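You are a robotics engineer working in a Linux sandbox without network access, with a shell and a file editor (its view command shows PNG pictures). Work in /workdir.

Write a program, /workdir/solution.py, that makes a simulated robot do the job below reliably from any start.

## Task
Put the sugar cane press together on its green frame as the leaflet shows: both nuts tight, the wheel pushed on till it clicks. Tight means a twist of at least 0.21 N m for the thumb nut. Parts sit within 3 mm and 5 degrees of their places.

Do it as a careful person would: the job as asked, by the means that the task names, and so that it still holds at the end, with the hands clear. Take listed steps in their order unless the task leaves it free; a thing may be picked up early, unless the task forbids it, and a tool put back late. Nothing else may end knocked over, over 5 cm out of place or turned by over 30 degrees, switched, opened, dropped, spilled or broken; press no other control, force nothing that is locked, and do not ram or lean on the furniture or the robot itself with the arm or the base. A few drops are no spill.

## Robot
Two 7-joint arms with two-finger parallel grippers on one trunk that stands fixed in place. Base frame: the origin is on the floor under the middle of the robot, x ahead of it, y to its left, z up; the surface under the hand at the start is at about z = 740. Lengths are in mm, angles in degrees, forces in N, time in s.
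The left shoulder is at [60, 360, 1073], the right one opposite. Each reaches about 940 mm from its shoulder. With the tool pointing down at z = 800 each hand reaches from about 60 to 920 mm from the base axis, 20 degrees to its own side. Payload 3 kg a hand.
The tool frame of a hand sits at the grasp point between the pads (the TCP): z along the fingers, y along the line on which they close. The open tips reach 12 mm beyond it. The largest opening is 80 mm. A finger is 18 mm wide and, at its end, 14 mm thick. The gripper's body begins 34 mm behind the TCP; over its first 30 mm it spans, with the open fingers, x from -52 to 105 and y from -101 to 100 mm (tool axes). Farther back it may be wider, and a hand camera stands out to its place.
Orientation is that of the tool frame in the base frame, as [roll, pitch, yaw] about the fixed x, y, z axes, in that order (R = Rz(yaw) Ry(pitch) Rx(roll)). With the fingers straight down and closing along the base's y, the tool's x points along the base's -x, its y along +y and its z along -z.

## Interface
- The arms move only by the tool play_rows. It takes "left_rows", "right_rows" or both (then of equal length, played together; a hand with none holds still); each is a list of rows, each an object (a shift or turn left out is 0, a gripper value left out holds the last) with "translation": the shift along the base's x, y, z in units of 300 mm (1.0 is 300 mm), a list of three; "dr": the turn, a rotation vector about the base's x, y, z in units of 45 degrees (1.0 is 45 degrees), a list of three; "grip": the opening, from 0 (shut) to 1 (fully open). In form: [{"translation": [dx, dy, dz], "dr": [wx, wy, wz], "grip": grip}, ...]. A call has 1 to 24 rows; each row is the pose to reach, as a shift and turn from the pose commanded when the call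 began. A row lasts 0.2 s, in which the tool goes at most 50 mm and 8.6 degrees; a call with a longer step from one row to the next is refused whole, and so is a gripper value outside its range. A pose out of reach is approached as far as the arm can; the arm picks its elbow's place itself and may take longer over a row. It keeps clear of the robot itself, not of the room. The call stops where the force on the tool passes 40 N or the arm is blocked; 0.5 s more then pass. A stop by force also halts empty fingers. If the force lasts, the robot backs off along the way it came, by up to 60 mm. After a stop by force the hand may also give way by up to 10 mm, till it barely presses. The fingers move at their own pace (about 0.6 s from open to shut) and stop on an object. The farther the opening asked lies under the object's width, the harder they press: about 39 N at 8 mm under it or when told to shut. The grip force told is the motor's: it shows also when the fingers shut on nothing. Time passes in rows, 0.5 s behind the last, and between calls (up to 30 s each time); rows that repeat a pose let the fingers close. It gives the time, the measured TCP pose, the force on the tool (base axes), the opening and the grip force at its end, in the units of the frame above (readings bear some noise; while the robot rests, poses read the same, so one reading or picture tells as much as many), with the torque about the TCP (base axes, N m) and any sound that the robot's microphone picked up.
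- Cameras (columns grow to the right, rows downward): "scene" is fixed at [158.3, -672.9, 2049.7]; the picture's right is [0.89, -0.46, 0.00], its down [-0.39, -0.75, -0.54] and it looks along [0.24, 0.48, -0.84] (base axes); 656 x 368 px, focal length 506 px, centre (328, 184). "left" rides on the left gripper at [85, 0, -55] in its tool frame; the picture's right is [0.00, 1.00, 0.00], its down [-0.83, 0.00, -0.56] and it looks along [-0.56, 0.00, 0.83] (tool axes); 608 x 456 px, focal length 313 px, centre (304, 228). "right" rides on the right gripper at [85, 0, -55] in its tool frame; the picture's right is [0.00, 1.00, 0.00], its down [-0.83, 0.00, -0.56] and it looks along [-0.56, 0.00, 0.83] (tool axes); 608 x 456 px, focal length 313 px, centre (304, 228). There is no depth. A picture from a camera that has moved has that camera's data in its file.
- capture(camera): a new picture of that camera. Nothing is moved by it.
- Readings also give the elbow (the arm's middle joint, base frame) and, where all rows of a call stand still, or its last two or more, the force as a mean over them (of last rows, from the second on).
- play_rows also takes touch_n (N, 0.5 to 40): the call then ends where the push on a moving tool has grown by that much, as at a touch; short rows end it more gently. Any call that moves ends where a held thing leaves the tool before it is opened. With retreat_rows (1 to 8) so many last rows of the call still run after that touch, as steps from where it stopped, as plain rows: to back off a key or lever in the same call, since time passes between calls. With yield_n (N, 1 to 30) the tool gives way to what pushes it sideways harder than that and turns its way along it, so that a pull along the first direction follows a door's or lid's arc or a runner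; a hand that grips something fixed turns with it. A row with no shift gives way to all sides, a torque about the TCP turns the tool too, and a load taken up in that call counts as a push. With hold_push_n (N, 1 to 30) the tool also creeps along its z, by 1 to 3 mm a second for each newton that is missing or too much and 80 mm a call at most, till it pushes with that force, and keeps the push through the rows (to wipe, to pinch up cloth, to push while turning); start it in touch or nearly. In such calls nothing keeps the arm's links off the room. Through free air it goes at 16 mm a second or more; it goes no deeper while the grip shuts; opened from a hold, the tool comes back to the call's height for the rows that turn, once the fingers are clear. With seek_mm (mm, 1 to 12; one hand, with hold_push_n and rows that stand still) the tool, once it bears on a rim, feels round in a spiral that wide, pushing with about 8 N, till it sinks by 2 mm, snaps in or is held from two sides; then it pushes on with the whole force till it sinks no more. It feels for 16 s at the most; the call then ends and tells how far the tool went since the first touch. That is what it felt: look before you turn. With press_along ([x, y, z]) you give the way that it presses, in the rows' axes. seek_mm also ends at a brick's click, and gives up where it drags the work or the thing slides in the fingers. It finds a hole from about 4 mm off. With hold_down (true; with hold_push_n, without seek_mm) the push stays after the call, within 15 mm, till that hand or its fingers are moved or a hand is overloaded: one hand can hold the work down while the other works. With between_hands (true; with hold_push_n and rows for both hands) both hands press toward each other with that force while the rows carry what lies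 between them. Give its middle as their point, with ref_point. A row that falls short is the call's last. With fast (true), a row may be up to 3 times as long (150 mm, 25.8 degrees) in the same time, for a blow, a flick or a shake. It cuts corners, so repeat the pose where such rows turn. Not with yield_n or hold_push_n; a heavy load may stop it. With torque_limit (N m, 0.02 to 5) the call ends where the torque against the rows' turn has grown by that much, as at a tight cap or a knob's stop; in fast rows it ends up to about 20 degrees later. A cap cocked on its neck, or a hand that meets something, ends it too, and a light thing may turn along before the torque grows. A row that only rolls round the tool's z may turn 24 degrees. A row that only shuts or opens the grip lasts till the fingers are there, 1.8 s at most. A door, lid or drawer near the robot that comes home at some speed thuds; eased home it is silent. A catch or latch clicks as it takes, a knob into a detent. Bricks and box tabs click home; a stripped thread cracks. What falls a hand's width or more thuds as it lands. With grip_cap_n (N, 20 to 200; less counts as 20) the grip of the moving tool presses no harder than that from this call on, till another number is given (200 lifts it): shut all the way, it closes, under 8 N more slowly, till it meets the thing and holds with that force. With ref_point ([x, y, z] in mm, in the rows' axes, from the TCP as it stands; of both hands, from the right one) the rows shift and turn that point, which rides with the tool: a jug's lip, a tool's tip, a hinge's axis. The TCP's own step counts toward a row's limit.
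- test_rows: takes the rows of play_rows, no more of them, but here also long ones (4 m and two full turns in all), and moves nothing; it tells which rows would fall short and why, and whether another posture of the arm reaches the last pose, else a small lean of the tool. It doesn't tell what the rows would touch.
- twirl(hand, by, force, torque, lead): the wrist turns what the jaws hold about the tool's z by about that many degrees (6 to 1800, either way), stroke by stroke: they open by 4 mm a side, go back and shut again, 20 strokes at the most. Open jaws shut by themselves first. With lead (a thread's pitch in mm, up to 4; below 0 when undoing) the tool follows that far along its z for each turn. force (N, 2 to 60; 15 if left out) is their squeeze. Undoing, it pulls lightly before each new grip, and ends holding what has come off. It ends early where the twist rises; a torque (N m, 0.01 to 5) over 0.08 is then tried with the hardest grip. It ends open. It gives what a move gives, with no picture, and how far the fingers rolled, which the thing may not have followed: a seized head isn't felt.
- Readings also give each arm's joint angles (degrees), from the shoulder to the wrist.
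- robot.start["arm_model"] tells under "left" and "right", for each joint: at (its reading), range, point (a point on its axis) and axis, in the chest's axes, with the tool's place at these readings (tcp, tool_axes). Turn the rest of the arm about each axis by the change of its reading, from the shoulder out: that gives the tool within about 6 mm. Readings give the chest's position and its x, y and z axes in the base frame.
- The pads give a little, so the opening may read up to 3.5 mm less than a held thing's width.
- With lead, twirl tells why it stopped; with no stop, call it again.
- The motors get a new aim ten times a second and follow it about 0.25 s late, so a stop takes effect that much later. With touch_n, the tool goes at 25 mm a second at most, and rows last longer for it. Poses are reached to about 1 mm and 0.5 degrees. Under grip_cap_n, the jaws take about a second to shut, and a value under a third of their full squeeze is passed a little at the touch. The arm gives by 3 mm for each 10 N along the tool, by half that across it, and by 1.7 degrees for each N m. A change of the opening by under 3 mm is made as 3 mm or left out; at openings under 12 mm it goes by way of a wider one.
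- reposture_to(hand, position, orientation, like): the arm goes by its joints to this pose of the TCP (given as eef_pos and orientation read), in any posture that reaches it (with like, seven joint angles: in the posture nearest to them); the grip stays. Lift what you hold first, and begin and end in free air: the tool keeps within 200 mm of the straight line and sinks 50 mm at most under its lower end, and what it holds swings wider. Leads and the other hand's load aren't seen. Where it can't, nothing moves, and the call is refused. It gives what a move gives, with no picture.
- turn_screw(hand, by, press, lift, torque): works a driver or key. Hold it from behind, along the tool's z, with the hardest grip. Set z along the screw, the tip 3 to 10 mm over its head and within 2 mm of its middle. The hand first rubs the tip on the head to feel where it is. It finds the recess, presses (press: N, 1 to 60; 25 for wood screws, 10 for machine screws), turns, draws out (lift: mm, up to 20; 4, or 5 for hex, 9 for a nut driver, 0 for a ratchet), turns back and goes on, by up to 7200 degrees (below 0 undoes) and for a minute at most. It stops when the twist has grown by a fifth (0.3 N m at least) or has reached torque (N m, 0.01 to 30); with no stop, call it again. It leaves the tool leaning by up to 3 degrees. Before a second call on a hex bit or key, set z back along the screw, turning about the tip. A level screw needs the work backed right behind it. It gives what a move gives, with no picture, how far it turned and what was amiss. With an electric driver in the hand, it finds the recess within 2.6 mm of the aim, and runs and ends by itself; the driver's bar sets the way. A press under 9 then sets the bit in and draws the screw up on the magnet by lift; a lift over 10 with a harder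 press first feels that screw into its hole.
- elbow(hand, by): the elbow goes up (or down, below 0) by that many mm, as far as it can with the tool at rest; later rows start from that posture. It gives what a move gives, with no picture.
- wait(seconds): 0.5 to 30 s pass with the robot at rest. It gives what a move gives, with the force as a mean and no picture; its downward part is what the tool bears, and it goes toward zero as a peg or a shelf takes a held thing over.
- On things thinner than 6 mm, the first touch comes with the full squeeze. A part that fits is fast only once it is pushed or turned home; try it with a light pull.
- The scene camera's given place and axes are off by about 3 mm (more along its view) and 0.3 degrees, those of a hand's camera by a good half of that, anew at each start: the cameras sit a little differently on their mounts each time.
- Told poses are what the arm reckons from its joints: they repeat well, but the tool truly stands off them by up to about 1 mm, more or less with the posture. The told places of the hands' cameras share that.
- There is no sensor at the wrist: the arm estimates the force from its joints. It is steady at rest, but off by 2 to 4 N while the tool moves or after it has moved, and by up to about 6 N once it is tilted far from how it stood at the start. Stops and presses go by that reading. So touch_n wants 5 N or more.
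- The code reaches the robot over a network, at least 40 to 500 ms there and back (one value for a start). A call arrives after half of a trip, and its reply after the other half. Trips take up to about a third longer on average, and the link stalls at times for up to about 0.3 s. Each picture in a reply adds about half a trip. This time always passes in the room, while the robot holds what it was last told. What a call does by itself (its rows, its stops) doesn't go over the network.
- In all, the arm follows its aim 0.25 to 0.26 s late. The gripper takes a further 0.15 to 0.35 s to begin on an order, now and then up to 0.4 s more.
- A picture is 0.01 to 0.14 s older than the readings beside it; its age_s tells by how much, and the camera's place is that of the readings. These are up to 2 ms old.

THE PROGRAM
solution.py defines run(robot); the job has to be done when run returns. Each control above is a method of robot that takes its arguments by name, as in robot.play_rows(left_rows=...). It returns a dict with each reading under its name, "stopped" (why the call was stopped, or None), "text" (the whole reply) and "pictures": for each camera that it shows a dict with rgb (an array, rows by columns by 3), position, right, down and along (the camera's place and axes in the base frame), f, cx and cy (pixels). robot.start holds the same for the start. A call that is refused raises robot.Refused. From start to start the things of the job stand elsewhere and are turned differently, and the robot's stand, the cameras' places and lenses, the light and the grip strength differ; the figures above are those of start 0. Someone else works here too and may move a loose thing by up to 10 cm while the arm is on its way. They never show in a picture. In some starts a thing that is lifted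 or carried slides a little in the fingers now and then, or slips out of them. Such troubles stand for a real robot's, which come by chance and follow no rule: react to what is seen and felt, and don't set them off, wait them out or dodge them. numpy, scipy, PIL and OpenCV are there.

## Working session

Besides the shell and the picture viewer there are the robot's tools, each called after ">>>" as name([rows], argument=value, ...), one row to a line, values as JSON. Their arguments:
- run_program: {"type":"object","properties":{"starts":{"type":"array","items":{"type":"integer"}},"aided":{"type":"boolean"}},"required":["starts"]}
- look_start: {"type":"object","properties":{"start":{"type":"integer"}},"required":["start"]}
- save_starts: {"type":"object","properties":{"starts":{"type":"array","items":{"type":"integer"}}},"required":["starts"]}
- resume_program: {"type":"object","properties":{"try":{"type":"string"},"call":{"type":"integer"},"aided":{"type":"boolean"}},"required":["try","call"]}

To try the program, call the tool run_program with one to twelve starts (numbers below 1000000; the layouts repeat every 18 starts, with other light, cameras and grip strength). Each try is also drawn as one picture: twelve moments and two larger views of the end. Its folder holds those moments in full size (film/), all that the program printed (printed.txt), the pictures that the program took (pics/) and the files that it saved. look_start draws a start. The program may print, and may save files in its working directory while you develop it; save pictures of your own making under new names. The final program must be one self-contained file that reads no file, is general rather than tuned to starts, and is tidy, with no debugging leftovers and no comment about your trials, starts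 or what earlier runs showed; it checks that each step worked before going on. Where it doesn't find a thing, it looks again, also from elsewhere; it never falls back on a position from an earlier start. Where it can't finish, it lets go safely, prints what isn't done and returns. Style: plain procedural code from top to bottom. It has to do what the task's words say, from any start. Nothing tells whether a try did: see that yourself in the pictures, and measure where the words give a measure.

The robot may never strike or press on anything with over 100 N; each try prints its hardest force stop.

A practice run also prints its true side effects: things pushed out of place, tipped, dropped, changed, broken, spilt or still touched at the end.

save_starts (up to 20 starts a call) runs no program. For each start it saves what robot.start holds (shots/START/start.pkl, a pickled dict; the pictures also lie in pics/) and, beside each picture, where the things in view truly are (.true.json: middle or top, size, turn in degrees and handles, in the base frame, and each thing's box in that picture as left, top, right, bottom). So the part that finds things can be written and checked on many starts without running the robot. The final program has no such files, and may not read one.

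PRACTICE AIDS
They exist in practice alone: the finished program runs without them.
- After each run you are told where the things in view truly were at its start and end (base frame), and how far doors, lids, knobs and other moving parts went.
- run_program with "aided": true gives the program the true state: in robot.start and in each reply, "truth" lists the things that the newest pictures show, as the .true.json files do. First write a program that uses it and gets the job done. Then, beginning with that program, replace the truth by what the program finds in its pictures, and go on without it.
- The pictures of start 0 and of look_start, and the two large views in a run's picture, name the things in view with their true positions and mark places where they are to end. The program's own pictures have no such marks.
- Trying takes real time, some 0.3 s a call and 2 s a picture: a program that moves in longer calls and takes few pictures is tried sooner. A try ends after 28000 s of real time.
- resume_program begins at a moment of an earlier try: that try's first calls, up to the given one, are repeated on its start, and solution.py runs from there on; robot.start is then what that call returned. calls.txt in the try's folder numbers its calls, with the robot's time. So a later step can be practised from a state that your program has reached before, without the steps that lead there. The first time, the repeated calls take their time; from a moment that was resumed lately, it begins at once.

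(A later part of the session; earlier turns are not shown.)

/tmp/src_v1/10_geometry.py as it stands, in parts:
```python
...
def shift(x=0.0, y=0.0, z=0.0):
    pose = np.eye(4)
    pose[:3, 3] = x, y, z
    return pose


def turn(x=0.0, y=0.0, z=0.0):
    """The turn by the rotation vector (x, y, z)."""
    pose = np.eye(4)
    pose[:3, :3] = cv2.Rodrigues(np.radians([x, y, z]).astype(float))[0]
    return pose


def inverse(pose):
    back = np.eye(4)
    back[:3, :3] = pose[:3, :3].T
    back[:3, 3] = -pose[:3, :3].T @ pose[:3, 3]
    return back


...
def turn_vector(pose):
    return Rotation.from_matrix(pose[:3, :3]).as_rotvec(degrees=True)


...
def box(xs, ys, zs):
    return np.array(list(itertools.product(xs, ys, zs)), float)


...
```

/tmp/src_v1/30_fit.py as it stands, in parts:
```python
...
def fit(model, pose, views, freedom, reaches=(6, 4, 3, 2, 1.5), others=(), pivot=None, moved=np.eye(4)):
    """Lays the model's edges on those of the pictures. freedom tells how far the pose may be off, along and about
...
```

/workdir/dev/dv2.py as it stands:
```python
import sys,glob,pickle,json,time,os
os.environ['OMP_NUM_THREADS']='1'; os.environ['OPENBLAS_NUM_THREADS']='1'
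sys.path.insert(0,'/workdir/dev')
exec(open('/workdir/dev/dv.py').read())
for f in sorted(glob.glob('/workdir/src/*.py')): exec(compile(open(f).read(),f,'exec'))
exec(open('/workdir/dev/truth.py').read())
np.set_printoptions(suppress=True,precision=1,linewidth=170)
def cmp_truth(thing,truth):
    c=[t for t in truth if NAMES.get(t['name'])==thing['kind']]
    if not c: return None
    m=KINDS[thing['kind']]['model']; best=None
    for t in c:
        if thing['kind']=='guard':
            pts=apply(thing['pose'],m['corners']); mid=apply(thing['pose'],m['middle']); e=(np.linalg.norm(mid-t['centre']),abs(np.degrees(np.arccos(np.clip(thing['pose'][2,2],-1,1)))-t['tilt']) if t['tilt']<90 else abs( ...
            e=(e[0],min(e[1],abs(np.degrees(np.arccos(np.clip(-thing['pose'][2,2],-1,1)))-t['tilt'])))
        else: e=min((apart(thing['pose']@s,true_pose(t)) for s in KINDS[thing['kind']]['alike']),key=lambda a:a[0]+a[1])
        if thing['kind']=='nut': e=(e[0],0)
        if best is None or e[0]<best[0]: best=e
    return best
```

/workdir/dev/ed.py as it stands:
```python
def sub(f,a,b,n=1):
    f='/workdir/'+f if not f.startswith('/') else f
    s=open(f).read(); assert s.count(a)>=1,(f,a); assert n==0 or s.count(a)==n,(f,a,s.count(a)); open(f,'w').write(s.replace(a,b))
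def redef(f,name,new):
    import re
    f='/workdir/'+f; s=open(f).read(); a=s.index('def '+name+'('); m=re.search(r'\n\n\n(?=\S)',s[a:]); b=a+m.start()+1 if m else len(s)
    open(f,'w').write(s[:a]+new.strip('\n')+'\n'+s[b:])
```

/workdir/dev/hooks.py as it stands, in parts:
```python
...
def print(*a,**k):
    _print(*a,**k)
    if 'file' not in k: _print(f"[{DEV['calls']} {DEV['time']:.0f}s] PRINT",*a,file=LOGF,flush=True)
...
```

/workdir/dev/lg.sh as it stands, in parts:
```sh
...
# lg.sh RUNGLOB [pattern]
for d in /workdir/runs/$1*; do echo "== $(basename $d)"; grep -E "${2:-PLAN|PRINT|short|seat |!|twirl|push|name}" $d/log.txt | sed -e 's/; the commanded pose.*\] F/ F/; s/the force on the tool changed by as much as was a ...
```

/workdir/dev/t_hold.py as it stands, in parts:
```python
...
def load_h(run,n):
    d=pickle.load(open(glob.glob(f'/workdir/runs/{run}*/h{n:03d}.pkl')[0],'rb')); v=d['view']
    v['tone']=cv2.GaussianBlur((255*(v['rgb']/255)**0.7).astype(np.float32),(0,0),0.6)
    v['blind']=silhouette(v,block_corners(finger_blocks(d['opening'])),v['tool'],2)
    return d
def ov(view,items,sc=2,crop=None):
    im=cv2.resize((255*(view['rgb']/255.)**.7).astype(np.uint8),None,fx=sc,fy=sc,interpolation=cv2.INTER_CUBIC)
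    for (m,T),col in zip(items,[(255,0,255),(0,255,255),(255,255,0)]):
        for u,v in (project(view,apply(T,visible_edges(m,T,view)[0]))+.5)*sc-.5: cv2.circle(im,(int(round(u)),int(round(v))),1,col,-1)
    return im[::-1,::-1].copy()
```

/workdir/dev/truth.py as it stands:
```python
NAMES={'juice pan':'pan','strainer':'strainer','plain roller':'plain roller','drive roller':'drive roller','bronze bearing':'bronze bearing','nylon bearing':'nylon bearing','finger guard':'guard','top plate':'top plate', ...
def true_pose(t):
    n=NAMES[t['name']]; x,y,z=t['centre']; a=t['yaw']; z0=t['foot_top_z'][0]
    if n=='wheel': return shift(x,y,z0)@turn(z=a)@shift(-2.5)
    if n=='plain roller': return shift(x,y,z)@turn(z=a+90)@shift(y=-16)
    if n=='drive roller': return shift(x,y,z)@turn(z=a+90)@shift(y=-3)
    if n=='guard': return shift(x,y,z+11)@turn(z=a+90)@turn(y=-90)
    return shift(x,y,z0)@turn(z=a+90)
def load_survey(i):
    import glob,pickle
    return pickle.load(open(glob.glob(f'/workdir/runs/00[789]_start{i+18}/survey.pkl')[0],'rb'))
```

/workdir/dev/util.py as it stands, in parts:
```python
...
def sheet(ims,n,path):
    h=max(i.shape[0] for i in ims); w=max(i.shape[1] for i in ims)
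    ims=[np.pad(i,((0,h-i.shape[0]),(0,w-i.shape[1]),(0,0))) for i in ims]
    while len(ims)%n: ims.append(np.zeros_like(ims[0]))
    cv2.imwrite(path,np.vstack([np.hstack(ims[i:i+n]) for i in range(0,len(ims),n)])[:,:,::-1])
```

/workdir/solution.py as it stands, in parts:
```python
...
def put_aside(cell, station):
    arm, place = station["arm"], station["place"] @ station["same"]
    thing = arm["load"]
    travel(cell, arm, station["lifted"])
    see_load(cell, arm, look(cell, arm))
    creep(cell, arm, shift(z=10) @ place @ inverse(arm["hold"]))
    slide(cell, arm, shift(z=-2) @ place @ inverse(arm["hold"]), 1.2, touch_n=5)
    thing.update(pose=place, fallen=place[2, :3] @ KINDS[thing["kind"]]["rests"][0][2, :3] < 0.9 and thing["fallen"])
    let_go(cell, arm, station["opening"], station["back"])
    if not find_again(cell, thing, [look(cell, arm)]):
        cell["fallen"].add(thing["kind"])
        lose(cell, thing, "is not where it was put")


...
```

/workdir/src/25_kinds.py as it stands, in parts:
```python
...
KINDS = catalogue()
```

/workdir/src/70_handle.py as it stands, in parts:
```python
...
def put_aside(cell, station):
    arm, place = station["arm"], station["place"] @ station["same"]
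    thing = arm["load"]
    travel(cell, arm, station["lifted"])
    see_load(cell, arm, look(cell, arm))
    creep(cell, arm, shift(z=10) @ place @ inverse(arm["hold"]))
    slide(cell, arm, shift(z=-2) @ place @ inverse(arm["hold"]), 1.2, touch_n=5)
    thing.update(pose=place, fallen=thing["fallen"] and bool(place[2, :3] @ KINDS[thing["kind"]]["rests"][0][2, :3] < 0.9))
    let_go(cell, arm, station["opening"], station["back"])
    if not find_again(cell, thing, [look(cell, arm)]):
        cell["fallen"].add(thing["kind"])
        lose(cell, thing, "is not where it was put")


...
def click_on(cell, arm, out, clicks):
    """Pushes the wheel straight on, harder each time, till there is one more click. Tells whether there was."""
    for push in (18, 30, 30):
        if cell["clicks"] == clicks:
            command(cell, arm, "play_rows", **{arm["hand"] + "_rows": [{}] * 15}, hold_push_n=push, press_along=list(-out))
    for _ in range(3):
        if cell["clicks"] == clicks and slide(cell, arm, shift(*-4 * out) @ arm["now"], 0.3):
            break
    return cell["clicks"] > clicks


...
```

```bash
cd /workdir && python - <<'EOF'
exec(open('dev/ed.py').read())
s=open('src/70_handle.py').read()
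if 'fallen=place[2, :3] @ KINDS[thing["kind"]]["rests"][0][2, :3] < 0.9 and thing["fallen"]' in s:
    sub('src/70_handle.py','fallen=place[2, :3] @ KINDS[thing["kind"]]["rests"][0][2, :3] < 0.9 and thing["fallen"]','fallen=thing["fallen"] and bool(place[2, :3] @ KINDS[thing["kind"]]["rests"][0][2, :3] < 0.9)')
EOF
grep -n "fallen=" src/70_handle.py | cut -c1-200; cat /tmp/r0.txt
awk '/PLAN guard/{f=1} f' runs/021_start50/log.txt | sed -e 's/; the commanded pose.*\] F/ F/; s/the force on the tool changed by as much as was asked/touch/; s/stopped in //; s/play_rows //' | cut -c1-150 | head -70
```

```text
101:    thing.update(pose=place, fallen=thing["fallen"] and bool(place[2, :3] @ KINDS[thing["kind"]]["rests"][0][2, :3] < 0.9))
020_start37/r055.pkl pan 4 [(array([575., 246., 810.]), array([-0. ,  0.7, -0.7]), np.float64(0.42))] true [([177.0, 145.0, 755.0], 0)] 52s
020_start38/r061.pkl strainer 4 [(array([389., 420., 757.]), array([-0.3,  0. , -0.9]), np.float64(0.64))] true [([389.0, 420.0, 758.0], 161)] 8s
020_start38/r227.pkl bronze bearing 4 [(array([310., -15., 750.]), array([-0.,  1.,  0.]), np.float64(0.59))] true [([515.0, 53.0, 851.0], 0), ([310.0, -15.0, 751.0], 90)] 48s
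020_start39/r082.pkl strainer 4 [(array([642., 214., 774.]), array([0.2, 0.1, 1. ]), np.float64(0.61))] true [([642.0, 214.0, 773.0], 15)] 123s
020_start41/r068.pkl pan 4 [(array([503.,  87., 780.]), array([ 0.4, -0. ,  0.9]), np.float64(0.57))] true [([499.0, 85.0, 784.0], 156)] 66s
019_start40/r037.pkl nut 4 [(array([779., 230., 749.]), array([-0., -0.,  1.]), np.float64(0.72))] true [([363.0, -18.0, 748.0], 0), ([780.0, 231.0, 748.0], 0)] 4s
019_start40/r376.pkl nut 4 [(array([422.,  52., 749.]), array([ 0., -0.,  1.]), np.float64(0.73))] true [([422.0, 53.0, 748.0], 0), ([539.0, 53.0, 921.0], 0)] 3s
[277 511s] PLAN guard r#7 c1.7 o14 b110 t5 > r#7 c4.5 o5 b110 t0 cpu149
[281 520s]   again guard [-0.6 -0.5  0.6  0.4  0.2  0.2] 0.78 true[-1.  1.  0.] tilt3
[281 520s]   again guard [-0. -0.  0. -0. -0. -0.] 0.78 true[-1.  1.  0.] tilt3
[283 524s]   again guard [ 0.2 -0.3  0.4 -0.  -0.1 -0.1] 0.79 true[-1.2  1.3 -0.3] tilt3
[283 524s]   again guard [-0.1  0.2 -0.2  0.1  0.1  0. ] 0.78 true[-1.1  1.1 -0.1] tilt3
[287 530s]   hold guard [-0.3 -0.1  0.3  0.2 -0.4 -0.2] 0.58 true[-0.2  0.1  0.7] tilt5
[294 538s]   hold guard [-0.4 -0.   0.4  0.  -0.2  0. ] 0.78 true[-1.  -0.5  0.8] tilt0
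[294 538s]    frame [ 0.7 -1.6  0. ] [-0.  -0.1  0.2] 0.61
[296 539s]   hold guard [-0. -0.  0.  0.  0. -0.] 0.79 true[-0.3 -0.4  1.4] tilt1
[296 539s]    frame [ 0.8 -1.3  0.1] [ 0.  -0.   0.3] 0.6
[299 542s]   hold guard [-0. -0.  0.  0.  0.  0.] 0.73 true[-0.3 -0.8  0.7] tilt1
[299 542s]    frame [ 0.5 -1.7  0.3] [-0.1 -0.1  0.3] 0.63
[300 545s]  ! right {'touch_n': 7} row 11 (right hand): touch F [-1.3, 0.2, -1.2] w 5.1  
[300 545s] short 41.38 [-0.8  0.4 41.4]
[301 547s]  ! right {'touch_n': 14, 'yield_n': 4} row 6 (right hand): touch F [-0.2, 0.5, -1.1] w 5.1  
[301 547s] short 39.28 [-0.   2.2 39.3]
[303 550s] PRINT Setback: the guard did not go in.
[304 550s]   hold guard [-0. -0.  0. -0.  0.  0.] 0.67 true[-0.3 -3.8  1.8] tilt5
[304 550s]    frame [ 0.6 -1.4 -0.1] [-0.1 -0.   0.2] 0.55
[307 552s]   hold guard [-0. -0.  0.  0. -0.  0.] 0.65 true[-0.7 -4.2  1.6] tilt5
[307 552s]    frame [ 0.7 -1.5  0.3] [-0.1 -0.1  0.3] 0.61
[308 556s]  ! right {'touch_n': 7} row 13 (right hand): touch F [0.4, -0.7, -1.7] w 5.1  
[308 556s] short 36.01 [-0.5  0.3 36. ]
[309 558s]  ! right {'touch_n': 14, 'yield_n': 4} row 6 (right hand): touch F [0.2, 0.8, -2.0] w 5.1  
[309 558s] short 33.01 [-0.3  2.3 33. ]
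[311 560s] PRINT Setback: the guard did not go in.
[312 560s]   hold guard [-0. -0.  0. -0. -0.  0.] 0.34 true[-0.3 -7.2  1.4] tilt9
[312 560s]    frame [ 0.7 -1.4 -0.1] [ 0.  -0.   0.3] 0.54
[314 563s]   hold guard [-0. -0.  0.  0. -0. -0.] 0.35 true[-0.6 -7.1  1.4] tilt9
[314 563s]    frame [ 0.9 -1.3  0.1] [-0.   0.   0.3] 0.54
[317 566s]   hold guard [-0. -0.  0.  0. -0. -0.] 0.33 true[ 0.1 -6.8  2. ] tilt9
[317 566s]    frame [ 0.4 -1.3  0.1] [ 0.1 -0.1  0.2] 0.58
[319 572s]  ! right {'touch_n': 7} row 14 (right hand): touch F [-1.4, -0.4, -2.4] w 5.1  
[319 572s] short 32.53 [ 0.2  0.8 32.5]
[320 574s]  ! right {'touch_n': 14, 'yield_n': 4} row 6 (right hand): touch F [0.0, -0.6, -1.9] w 5.1  
[320 574s] short 29.93 [-0.2  1.9 29.9]
[322 577s] PRINT Setback: the guard did not go in.
[331 586s]   hold guard [-0. -0.  0. -0.  0.  0.] 0.25 true[-0.5 -9.5  2.6] tilt13
[331 586s] LOST guard from pick [ 0.4 -0.3 35.2] in frame [  90.7 -322.5   97.1]
[331 586s] PRINT Setback: the guard is out of the fingers.
[342 606s]   again wheel [-0.8  0.4 -2.   0.3  0.2 -0.3] 0.7 true[-0.4  0.1  1.7] tilt0
[342 606s]   again top plate [-2.3  0.2 -3.3 -0.2  0.1 -0.1] 0.68 true[ 0.8 -0.6  3. ] tilt0
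[342 606s]   again stand [-2.4 -0.4 -1.2  0.2 -0.2  0.4] 0.63 true[-0.9 -0.6  1.1] tilt0
[342 606s] RUMMAGE guard [ 106.4 -217.9   24.4] up [ 1.  -0.  -0.1] 0.63 true[-0.2 -0.7  2.4] tilt97 27s
[342 606s] PLAN guard r#94 c2.6 o14 b110 t8 HAND l#22 c4.1 o9 b110 t0 cpu195
[346 643s]   again guard [-0.2 -1.2  1.5 -0.5  0.1  0.7] 0.81 true[-0.1  0.6  0.8] tilt97
[346 643s]   again guard [ 0. -0.  0. -0.  0.  0.] 0.81 true[-0.1  0.6  0.8] tilt97
[348 648s]   again guard [ 0.2  0.1  0.1  0.2 -0.3 -0.1] 0.82 true[-0.4  0.5  0.8] tilt97
[348 648s]   again guard [-0.2 -0.1  0.2 -0.3  0.1 -0. ] 0.79 true[-0.2  0.7  0.5] tilt97
[352 654s]   hold guard [-0.6  0.4  0.7 -0.2 -0.6 -0.4] 0.61 true[-0.5 -0.1  0.7] tilt97
[362 670s]   hold guard [-0.   0.1 -0.1 -0.1  0.1 -0.2] 0.77 true[-1.2  0.5  0.5] tilt45
[369 681s]   hold guard [-0.4  0.   0.3 -0.2 -1.1  0. ] 0.7 true[0.1 0.3 1.6] tilt45
[381 698s]   hold guard [-0.  0. -0.  0. -0. -0.] 0.61 true[-0.3 -0.5  2.2] tilt0
[381 698s]    frame [ 0.6  0.1 -0.3] [-0.2  0.  -0.1] 0.48
[384 701s]   hold guard [-0. -0. -0.  0. -0.  0.] 0.57 true[-0.3 -1.   1.9] tilt1
[384 701s]    frame [ 0.3 -0.  -0.5] [-0.1 -0.1 -0.1] 0.57
[386 708s] short -0.7 [-0.   0.  -0.7]
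[386 708s] fast True
[389 710s]    frame [ 0.4  0.2 -0.1] [ 0.1 -0.1 -0.1] 0.59
[389 710s]   seat guard [ 0.2 -0.  -0.1  0.  -0.4  0.1] 0.61 true[0.2 0.3 1. ] tilt0
[389 710s] PLAN top plate l#2 c3.4 o9 b110 t0 > l#2 c2.1 o14 b110 t0 cpu199
[393 716s]   again top plate [ 1.  -0.   1.7  0.   0.1 -0.2] 0.64 true[-0.2 -0.5  1.3] tilt0
[393 716s]   again top plate [0.  0.  0.2 0.  0.1 0. ] 0.64 true[-0.3 -0.6  1.1] tilt0
[395 721s]   again top plate [-0.1  0.2  0.5 -0.  -0.1 -0. ] 0.59 true[-0.1 -0.7  0.5] tilt0
[395 721s]   again top plate [ 0.1  0.  -0.1  0.1  0.   0. ] 0.61 true[-0.2 -0.7  0.6] tilt0
[399 726s]   hold top plate [-0. -0.  0.  0.  0.  0.] 0.57 true[-0.6 -0.7  0.1] tilt0
[408 736s]   hold top plate [-0.1 -0.   0.1 -0.1 -0.   0.1] 0.66 true[-0.5 -0.7  0.9] tilt0
[408 736s]    frame [ 0.7  0.5 -0.3] [ 0.  -0.  -0.1] 0.57
[410 738s]   hold top plate [-0.  0. -0. -0. -0.  0.] 0.65 true[-0.4 -1.2  0.3] tilt0
[410 738s]    frame [ 0.5  0.6 -0.5] [ 0.1 -0.  -0.2] 0.59
```

```bash
cd /workdir && awk '/PLAN guard/{f=1} f' runs/021_start51/log.txt | grep -v "again\|   frame" | sed -e 's/; the commanded pose.*\] F/ F/; s/the force on the tool changed by as much as was asked/touch/; s/stopped in //; s/play_rows //' | cut -c1-130 | head -60; cat dev/sh.py
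```

```text
[246 453s] PLAN guard r#79 c2.8 o14 b110 t15 HAND l#37 c4.4 o14 b110 t90 cpu137
[256 481s]   hold guard [-0.7  0.2  0.5 -0.1 -0.2  0.7] 0.67 true[-0.  -1.5  1. ] tilt90
[261 493s]   hold guard [-1.  -0.1  0.   0.3  4.5 -0. ] 0.22 true[-4.7  5.4  6.3] tilt50
[261 493s] LOST guard from pick [141.3 -60.7 123.1] in frame [ 147.2 -204.8  146.2]
[261 493s] PRINT Setback: the guard is out of the fingers.
[271 514s]  ! right {} None ['heard: thud'] F [-0.4, -0.6, -1.6] w 79.9  
[274 517s] RUMMAGE guard NONE 53s
[283 559s] RUMMAGE guard [-183.9 -155.     2.6] up [-1.  0.  0.] 0.79 true[-0.3 -0.5 -1.4] tilt90 21s
[283 559s] PLAN guard l#37 c4.3 o9 b110 t1 > l#37 c4.4 o14 b110 t90 cpu222
[293 603s]   hold guard [-0.1 -0.  -0.6  0.1 -0.4 -0.2] 0.59 true[-0.7 -1.4 -0.2] tilt90
[303 616s]   hold guard [-0.4  0.1  0.3 -0.1  0.2 -0. ] 0.66 true[ 0.  -1.5  0.1] tilt180
[305 617s]   hold guard [-0. -0. -0. -0.  0.  0.] 0.66 true[ 0.  -0.8  1. ] tilt180
[308 620s]   hold guard [-0. -0.  0.  0. -0.  0.] 0.64 true[-0.1 -1.8  0.1] tilt180
[310 624s]  ! left {'touch_n': 7} row 8 (left hand): touch F [0.5, 1.1, -0.1] w 38.9  
[310 624s] short 52.99 [ 0.5 -0.5 53. ]
[311 626s]  ! left {'touch_n': 14, 'yield_n': 4} row 5 (left hand): touch F [0.7, 0.7, -0.4] w 38.9  
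[311 626s] short 51.39 [-0.   0.3 51.4]
[313 629s] PRINT Setback: the guard did not go in.
[314 629s]   hold guard [ 0.5  0.   1.3  0.   0.1 -0.2] 0.33 true[-0.8 -1.2  1.1] tilt175
[316 632s]   hold guard [-0. -0.  0. -0. -0. -0.] 0.35 true[-0.4 -1.3  1.5] tilt175
[318 634s]   hold guard [-0. -0.  0. -0.  0. -0.] 0.33 true[-0.8 -1.5  0.7] tilt176
[321 639s]   hold guard [-0. -0.  0. -0. -0. -0.] 0.32 true[-0.8 -1.2  0.8] tilt175
[323 642s]   hold guard [-0. -0.  0. -0.  0.  0.] 0.34 true[-0.6 -0.9  1.2] tilt175
[325 645s]   hold guard [-0. -0.  0. -0. -0. -0.] 0.33 true[-0.5 -0.7  0.9] tilt175
[327 647s]   hold guard [-0. -0.  0. -0. -0.  0.] 0.34 true[-0.4 -1.4  0.9] tilt175
[329 653s]  ! left {'touch_n': 7} row 13 (left hand): touch F [0.0, 1.9, 0.5] w 36.7  
[329 653s] short 30.73 [ 0.8 -0.4 30.7]
[330 655s]  ! left {'touch_n': 14, 'yield_n': 4} row 5 (left hand): touch F [0.2, 1.3, -1.5] w 36.7  
[330 655s] short 29.03 [-0.1  0.6 29. ]
[332 658s] PRINT Setback: the guard did not go in.
[343 672s]   hold guard [ 1.5 -0.   1.6  0.  -0.3 -0. ] 0.21 true[0.2 1.9 2.2] tilt91
[343 672s] LOST guard from pick [-0.4  0.9 35.2] in frame [-184.8 -154.    36.7]
[343 672s] PRINT Setback: the guard is out of the fingers.
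[346 681s]  ! left {} None ['heard: thud'] F [-0.1, -0.7, 0.3] w 79.9  
[354 694s] RUMMAGE guard [-194.5 -170.7    0. ] up [-1. -0. -0.] 0.72 true[0.2 0.2 1.2] tilt90 25s
[354 694s] PLAN guard l#32 c4.5 o9 b110 t0 > l#32 c4.3 o14 b110 t90 cpu267
[364 743s]   hold guard [ 0.1  0.   0.1 -0.  -0.3 -0.1] 0.57 true[-0.6 -0.7  0.8] tilt90
[374 756s]   hold guard [ 0. -0.  0.  0. -0. -0.] 0.62 true[-0.  -0.8  0.4] tilt1
[376 757s]   hold guard [-0. -0.  0.  0.  0.  0.] 0.64 true[-0.3 -1.  -0.1] tilt0
[378 759s]   hold guard [-0. -0.  0. -0. -0. -0.] 0.6 true[-0.7 -1.2  0.3] tilt1
[380 763s]  ! left {'touch_n': 7} row 8 (left hand): touch F [-0.4, 1.6, 1.2] w 38.9  
[380 763s] short 53.23 [ 0.9 -0.2 53.2]
[381 765s]  ! left {'touch_n': 14, 'yield_n': 4} row 6 (left hand): touch F [-1.0, 1.3, -0.9] w 38.5  
[381 765s] short 51.33 [ 0.2  0.3 51.3]
[383 767s] PRINT Setback: the guard did not go in.
[384 767s]   hold guard [ 0.7 -0.   0.9 -0.1  0.1 -0.2] 0.35 true[-0.6 -1.   1.1] tilt5
[386 770s]   hold guard [-0. -0.  0.  0. -0.  0.] 0.33 true[-0.6 -0.9  1. ] tilt5
[389 775s]   hold guard [-0. -0.  0.  0. -0.  0.] 0.33 true[-0.9 -1.5  1.2] tilt5
[391 781s]  ! left {'touch_n': 7} row 13 (left hand): touch F [0.9, 2.1, 0.2] w 36.7  
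[391 781s] short 33.22 [ 0.5 -0.4 33.2]
[392 782s]  ! left {'touch_n': 14, 'yield_n': 4} row 5 (left hand): touch F [-0.1, 1.7, -1.1] w 36.7  
[392 782s] short 31.52 [-0.2  0.5 31.5]
[394 786s] PRINT Setback: the guard did not go in.
[405 800s]   hold guard [ 0.1 -0.   0.6 -0.   0.3 -0. ] 0.22 true[ 1.5 -0.1  2. ] tilt88
[405 800s] LOST guard from pick [-0.8  0.1 35.3] in frame [-194.8 -169.6   36.9]
[405 800s] PRINT Setback: the guard is out of the fingers.
[407 808s]  ! left {} None ['heard: thud'] F [-0.7, -0.7, -1.3] w 79.9  
[415 821s] RUMMAGE guard [-169.8 -173.3   -0.5] up [-1. -0. -0.] 0.73 true[-0.5  0.7  1.7] tilt90 27s
[415 821s] PLAN guard r#32 c4.9 o9 b110 t0 > r#32 c4.4 o14 b110 t90 cpu308
[424 867s]   hold guard [-0.2 -0.1 -0.3  0.2 -0.1  0.1] 0.75 true[ 0.  -1.   0.2] tilt90
import sys,glob,cv2,numpy as np
sys.path.insert(0,'/workdir/dev')
from util import sheet
d=glob.glob(f'/workdir/runs/{sys.argv[1]}*')[0]; n=int(sys.argv[2]); sc=float(sys.argv[3])
ims=[]
for k in sys.argv[4:]:
    im=cv2.resize(cv2.imread(f'{d}/v{int(k):03d}.jpg')[:,:,::-1],None,fx=sc,fy=sc,interpolation=cv2.INTER_AREA).copy(); cv2.putText(im,k,(5,18),0,.6,(255,255,0),2); ims.append(im)
sheet(ims,n,'/tmp/a.png')
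```

```bash
cd /workdir && python dev/sh.py 021_start51 3 0.55 256 261 308 314 343 384 && cat dev/t_hold.py
```

```text
import sys,pickle,glob
sys.path.insert(0,'/workdir/dev')
from dv2 import *
def load_h(run,n):
    d=pickle.load(open(glob.glob(f'/workdir/runs/{run}*/h{n:03d}.pkl')[0],'rb')); v=d['view']
    v['tone']=cv2.GaussianBlur((255*(v['rgb']/255)**0.7).astype(np.float32),(0,0),0.6)
    v['blind']=silhouette(v,block_corners(finger_blocks(d['opening'])),v['tool'],2)
    return d
def ov(view,items,sc=2,crop=None):
    im=cv2.resize((255*(view['rgb']/255.)**.7).astype(np.uint8),None,fx=sc,fy=sc,interpolation=cv2.INTER_CUBIC)
    for (m,T),col in zip(items,[(255,0,255),(0,255,255),(255,255,0)]):
        for u,v in (project(view,apply(T,visible_edges(m,T,view)[0]))+.5)*sc-.5: cv2.circle(im,(int(round(u)),int(round(v))),1,col,-1)
    return im[::-1,::-1].copy()
```

View /tmp/a.png

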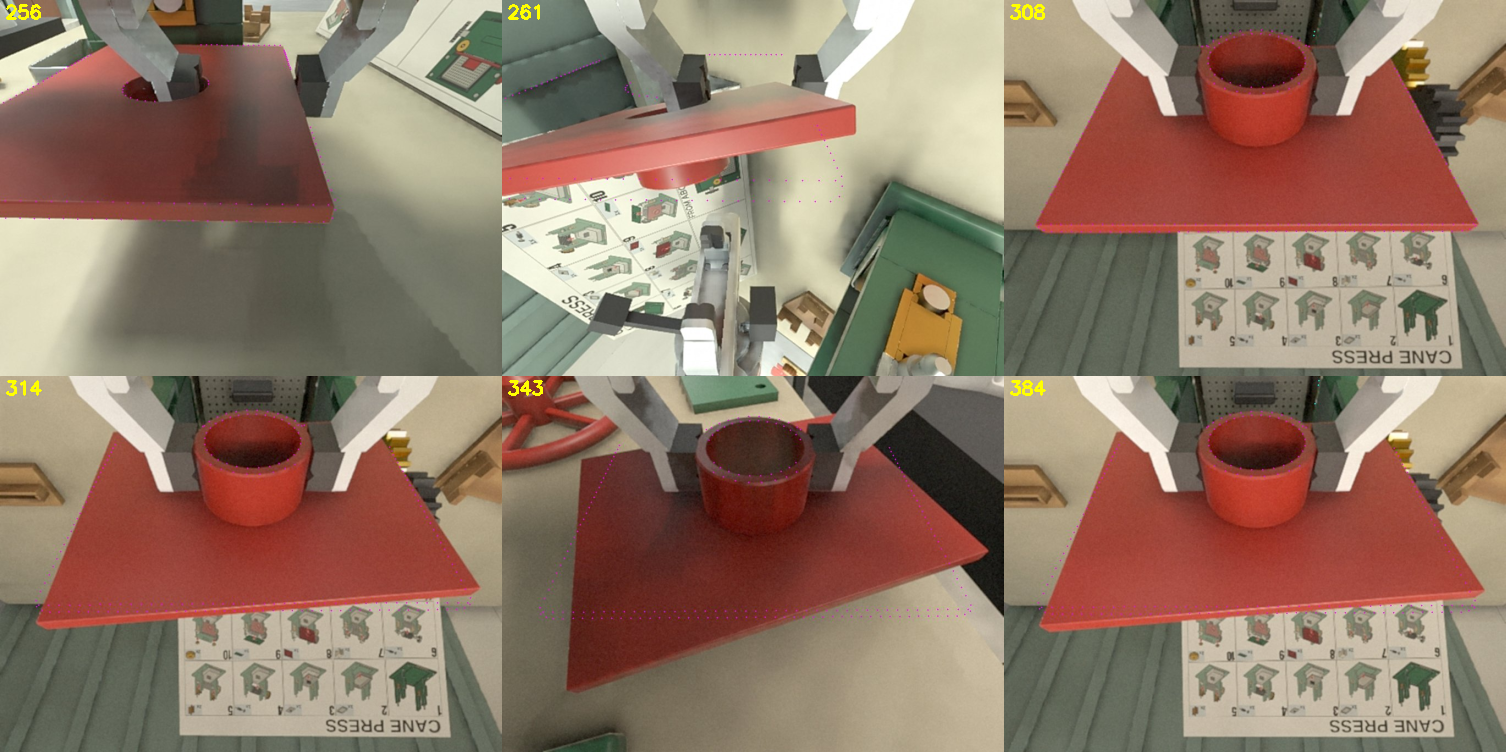

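```bash
cd /workdir && cat > /tmp/t.py <<'EOF'
exec(open('/workdir/dev/dv2.py').read()); exec(open('/workdir/dev/t_hold.py').read().split('from dv2 import *')[1])
ims=[]
for run,ns in (('021_start50',(287,294,296,299,304,312,331,369,381,384)),('021_start51',(256,261,308,314,343,384))):
  for n in ns:
    d=load_h(run,n); v=d['view']; m=KINDS[d['kind']]['model']; tool=v['tool']; pose=tool@d['hold']
    s0=fit(m,pose,[v],np.zeros(6),(2,))[1]; t0=time.time()
    G=[shift(x,0,z)@turn(y=a) for x,z,a in box((0,),(0,),(-42,-35,-28,-21,-14,-7,0,7,14,21,28,35,42))]+[turn(z=a) for a in (-18,-12,-6,6,12,18)]
    R=[fit(m,pose,[v],np.array([2,.3,2,1,6,3]),(10,7,4,3,2),(),tool,g) for g in G]; R.sort(key=lambda r:-r[1])
    out=[]
    for p,s in R[:3]:
        D=inverse(tool)@p@inverse(d['hold']); out.append(f"{np.r_[D[:3,3],turn_vector(D)]} {s:.2f}")
    print(run[-2:],n,f'{s0:.2f}',' | '.join(out),f'{time.time()-t0:.1f}s')
    if n in(299,304,312,261): ims.append(ov(v,[(m,R[0][0])],1))
sheet(ims,2,'/tmp/a.png')
EOF
python /tmp/t.py
```

```text
50 287 0.38 [-0.9 -0.2  1.4  0.2 -0.6 -0.3] 0.70 | [-0.4 -0.2  1.6  0.2  0.4 -0.2] 0.65 | [-0.4 -0.2  1.5  0.3  0.4 -0.2] 0.65 0.1s
50 294 0.67 [-0.8  0.   1.3 -0.1 -0.3 -0. ] 0.84 | [-0.8  0.   1.3 -0.1 -0.3 -0. ] 0.84 | [-0.8  0.   1.3 -0.1 -0.3 -0. ] 0.84 0.1s
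50 296 0.79 [-0.4  0.   1.  -0.2 -0.1 -0. ] 0.88 | [-0.4  0.   1.  -0.2 -0.1 -0. ] 0.87 | [-0.4  0.   1.  -0.2 -0.1 -0. ] 0.87 0.1s
50 299 0.73 [ 0.4 -0.   0.7  0.  -0.7 -0.1] 0.79 | [ 0.4 -0.   0.6  0.  -0.6 -0.1] 0.79 | [ 0.6 -0.1 -0.3  0.3  0.9 -0.1] 0.75 0.1s
50 304 0.67 [-0.9  0.   0.7 -0.2  4.4 -0. ] 0.85 | [-0.9  0.   0.7 -0.2  4.5 -0. ] 0.84 | [-0.9  0.   0.7 -0.2  4.5 -0. ] 0.84 0.1s
50 312 0.34 [-0.3  0.   0.7 -0.2  7.8 -0. ] 0.82 | [-0.3  0.   0.7 -0.2  7.8 -0. ] 0.80 | [-0.6  0.   0.4 -0.2  8.2 -0. ] 0.80 0.1s
50 331 0.25 [ 0.2 -0.   0.3 -0.1 10.8 -0.1] 0.73 | [ 0.  -0.   0.2 -0.1 10.9 -0.1] 0.73 | [ 0.2 -0.   0.3 -0.1 10.8 -0.1] 0.73 0.1s
50 369 0.55 [-1.3 -0.   1.  -0.3 -0.5  0.1] 0.78 | [-1.2 -0.   1.  -0.3 -0.5  0.1] 0.78 | [-0.6 -0.1  0.3 -0.5 -1.1  0.1] 0.77 0.1s
50 381 0.61 [-0.7 -0.   0.4 -0.2  0.4  0.1] 0.68 | [-0.7 -0.   0.4 -0.2  0.5  0. ] 0.68 | [-0.7 -0.   0.4 -0.2  0.5  0.1] 0.67 0.1s
50 384 0.57 [-0.4  0.   0.6 -0.4  1.9  0.1] 0.73 | [-0.3  0.   0.6 -0.3  1.7  0.1] 0.72 | [-0.2  0.   0.4 -0.3  1.5  0.1] 0.72 0.1s
51 256 0.35 [-0.8  0.3  0.7 -0.2 -0.4  1. ] 0.77 | [-0.8  0.3  0.7 -0.2 -0.4  1. ] 0.77 | [ 0.3  0.  -0.3  0.  -0.2 -0. ] 0.38 0.1s
51 261 0.09 [ 4.1 -0.   0.2 -0.9  4.6  0.7] 0.27 | [ 2.1  0.2 -3.4 -1.3 -0.2 11.5] 0.26 | [-1.2 -0.   0.1  0.1  5.3 -0.1] 0.26 0.1s
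51 308 0.64 [-0.1 -0.1  0.2 -0.2  0.3 -0.1] 0.69 | [-0.1 -0.1  0.2 -0.2  0.3 -0.1] 0.69 | [ 0.   0.  -0.1  0.  -0.2  0. ] 0.64 0.1s
51 314 0.18 [ 1.1  0.   0.9  0.   0.7 -4.8] 0.72 | [ 0.8 -0.   0.2  0.2 -2.1 -2.7] 0.43 | [ 0.8 -0.1 -0.1  0.4 -3.2 -1.7] 0.38 0.1s
51 343 0.09 [  2.4   0.2  -0.9  -0.5   1.2 -18.7] 0.45 | [-2.  -0.  -0.8  1.4 15.8  2.2] 0.25 | [ 1.4 -0.  -2.1  0.8 14.3  0.3] 0.25 0.1s
51 384 0.16 [ 1.3 -0.   0.5 -0.1  0.6 -4.9] 0.70 | [ 1.1 -0.1 -0.2  0.1 -2.4 -2.6] 0.42 | [ 1.  -0.  -0.6  0.3 -3.5 -1.7] 0.38 0.1s
```

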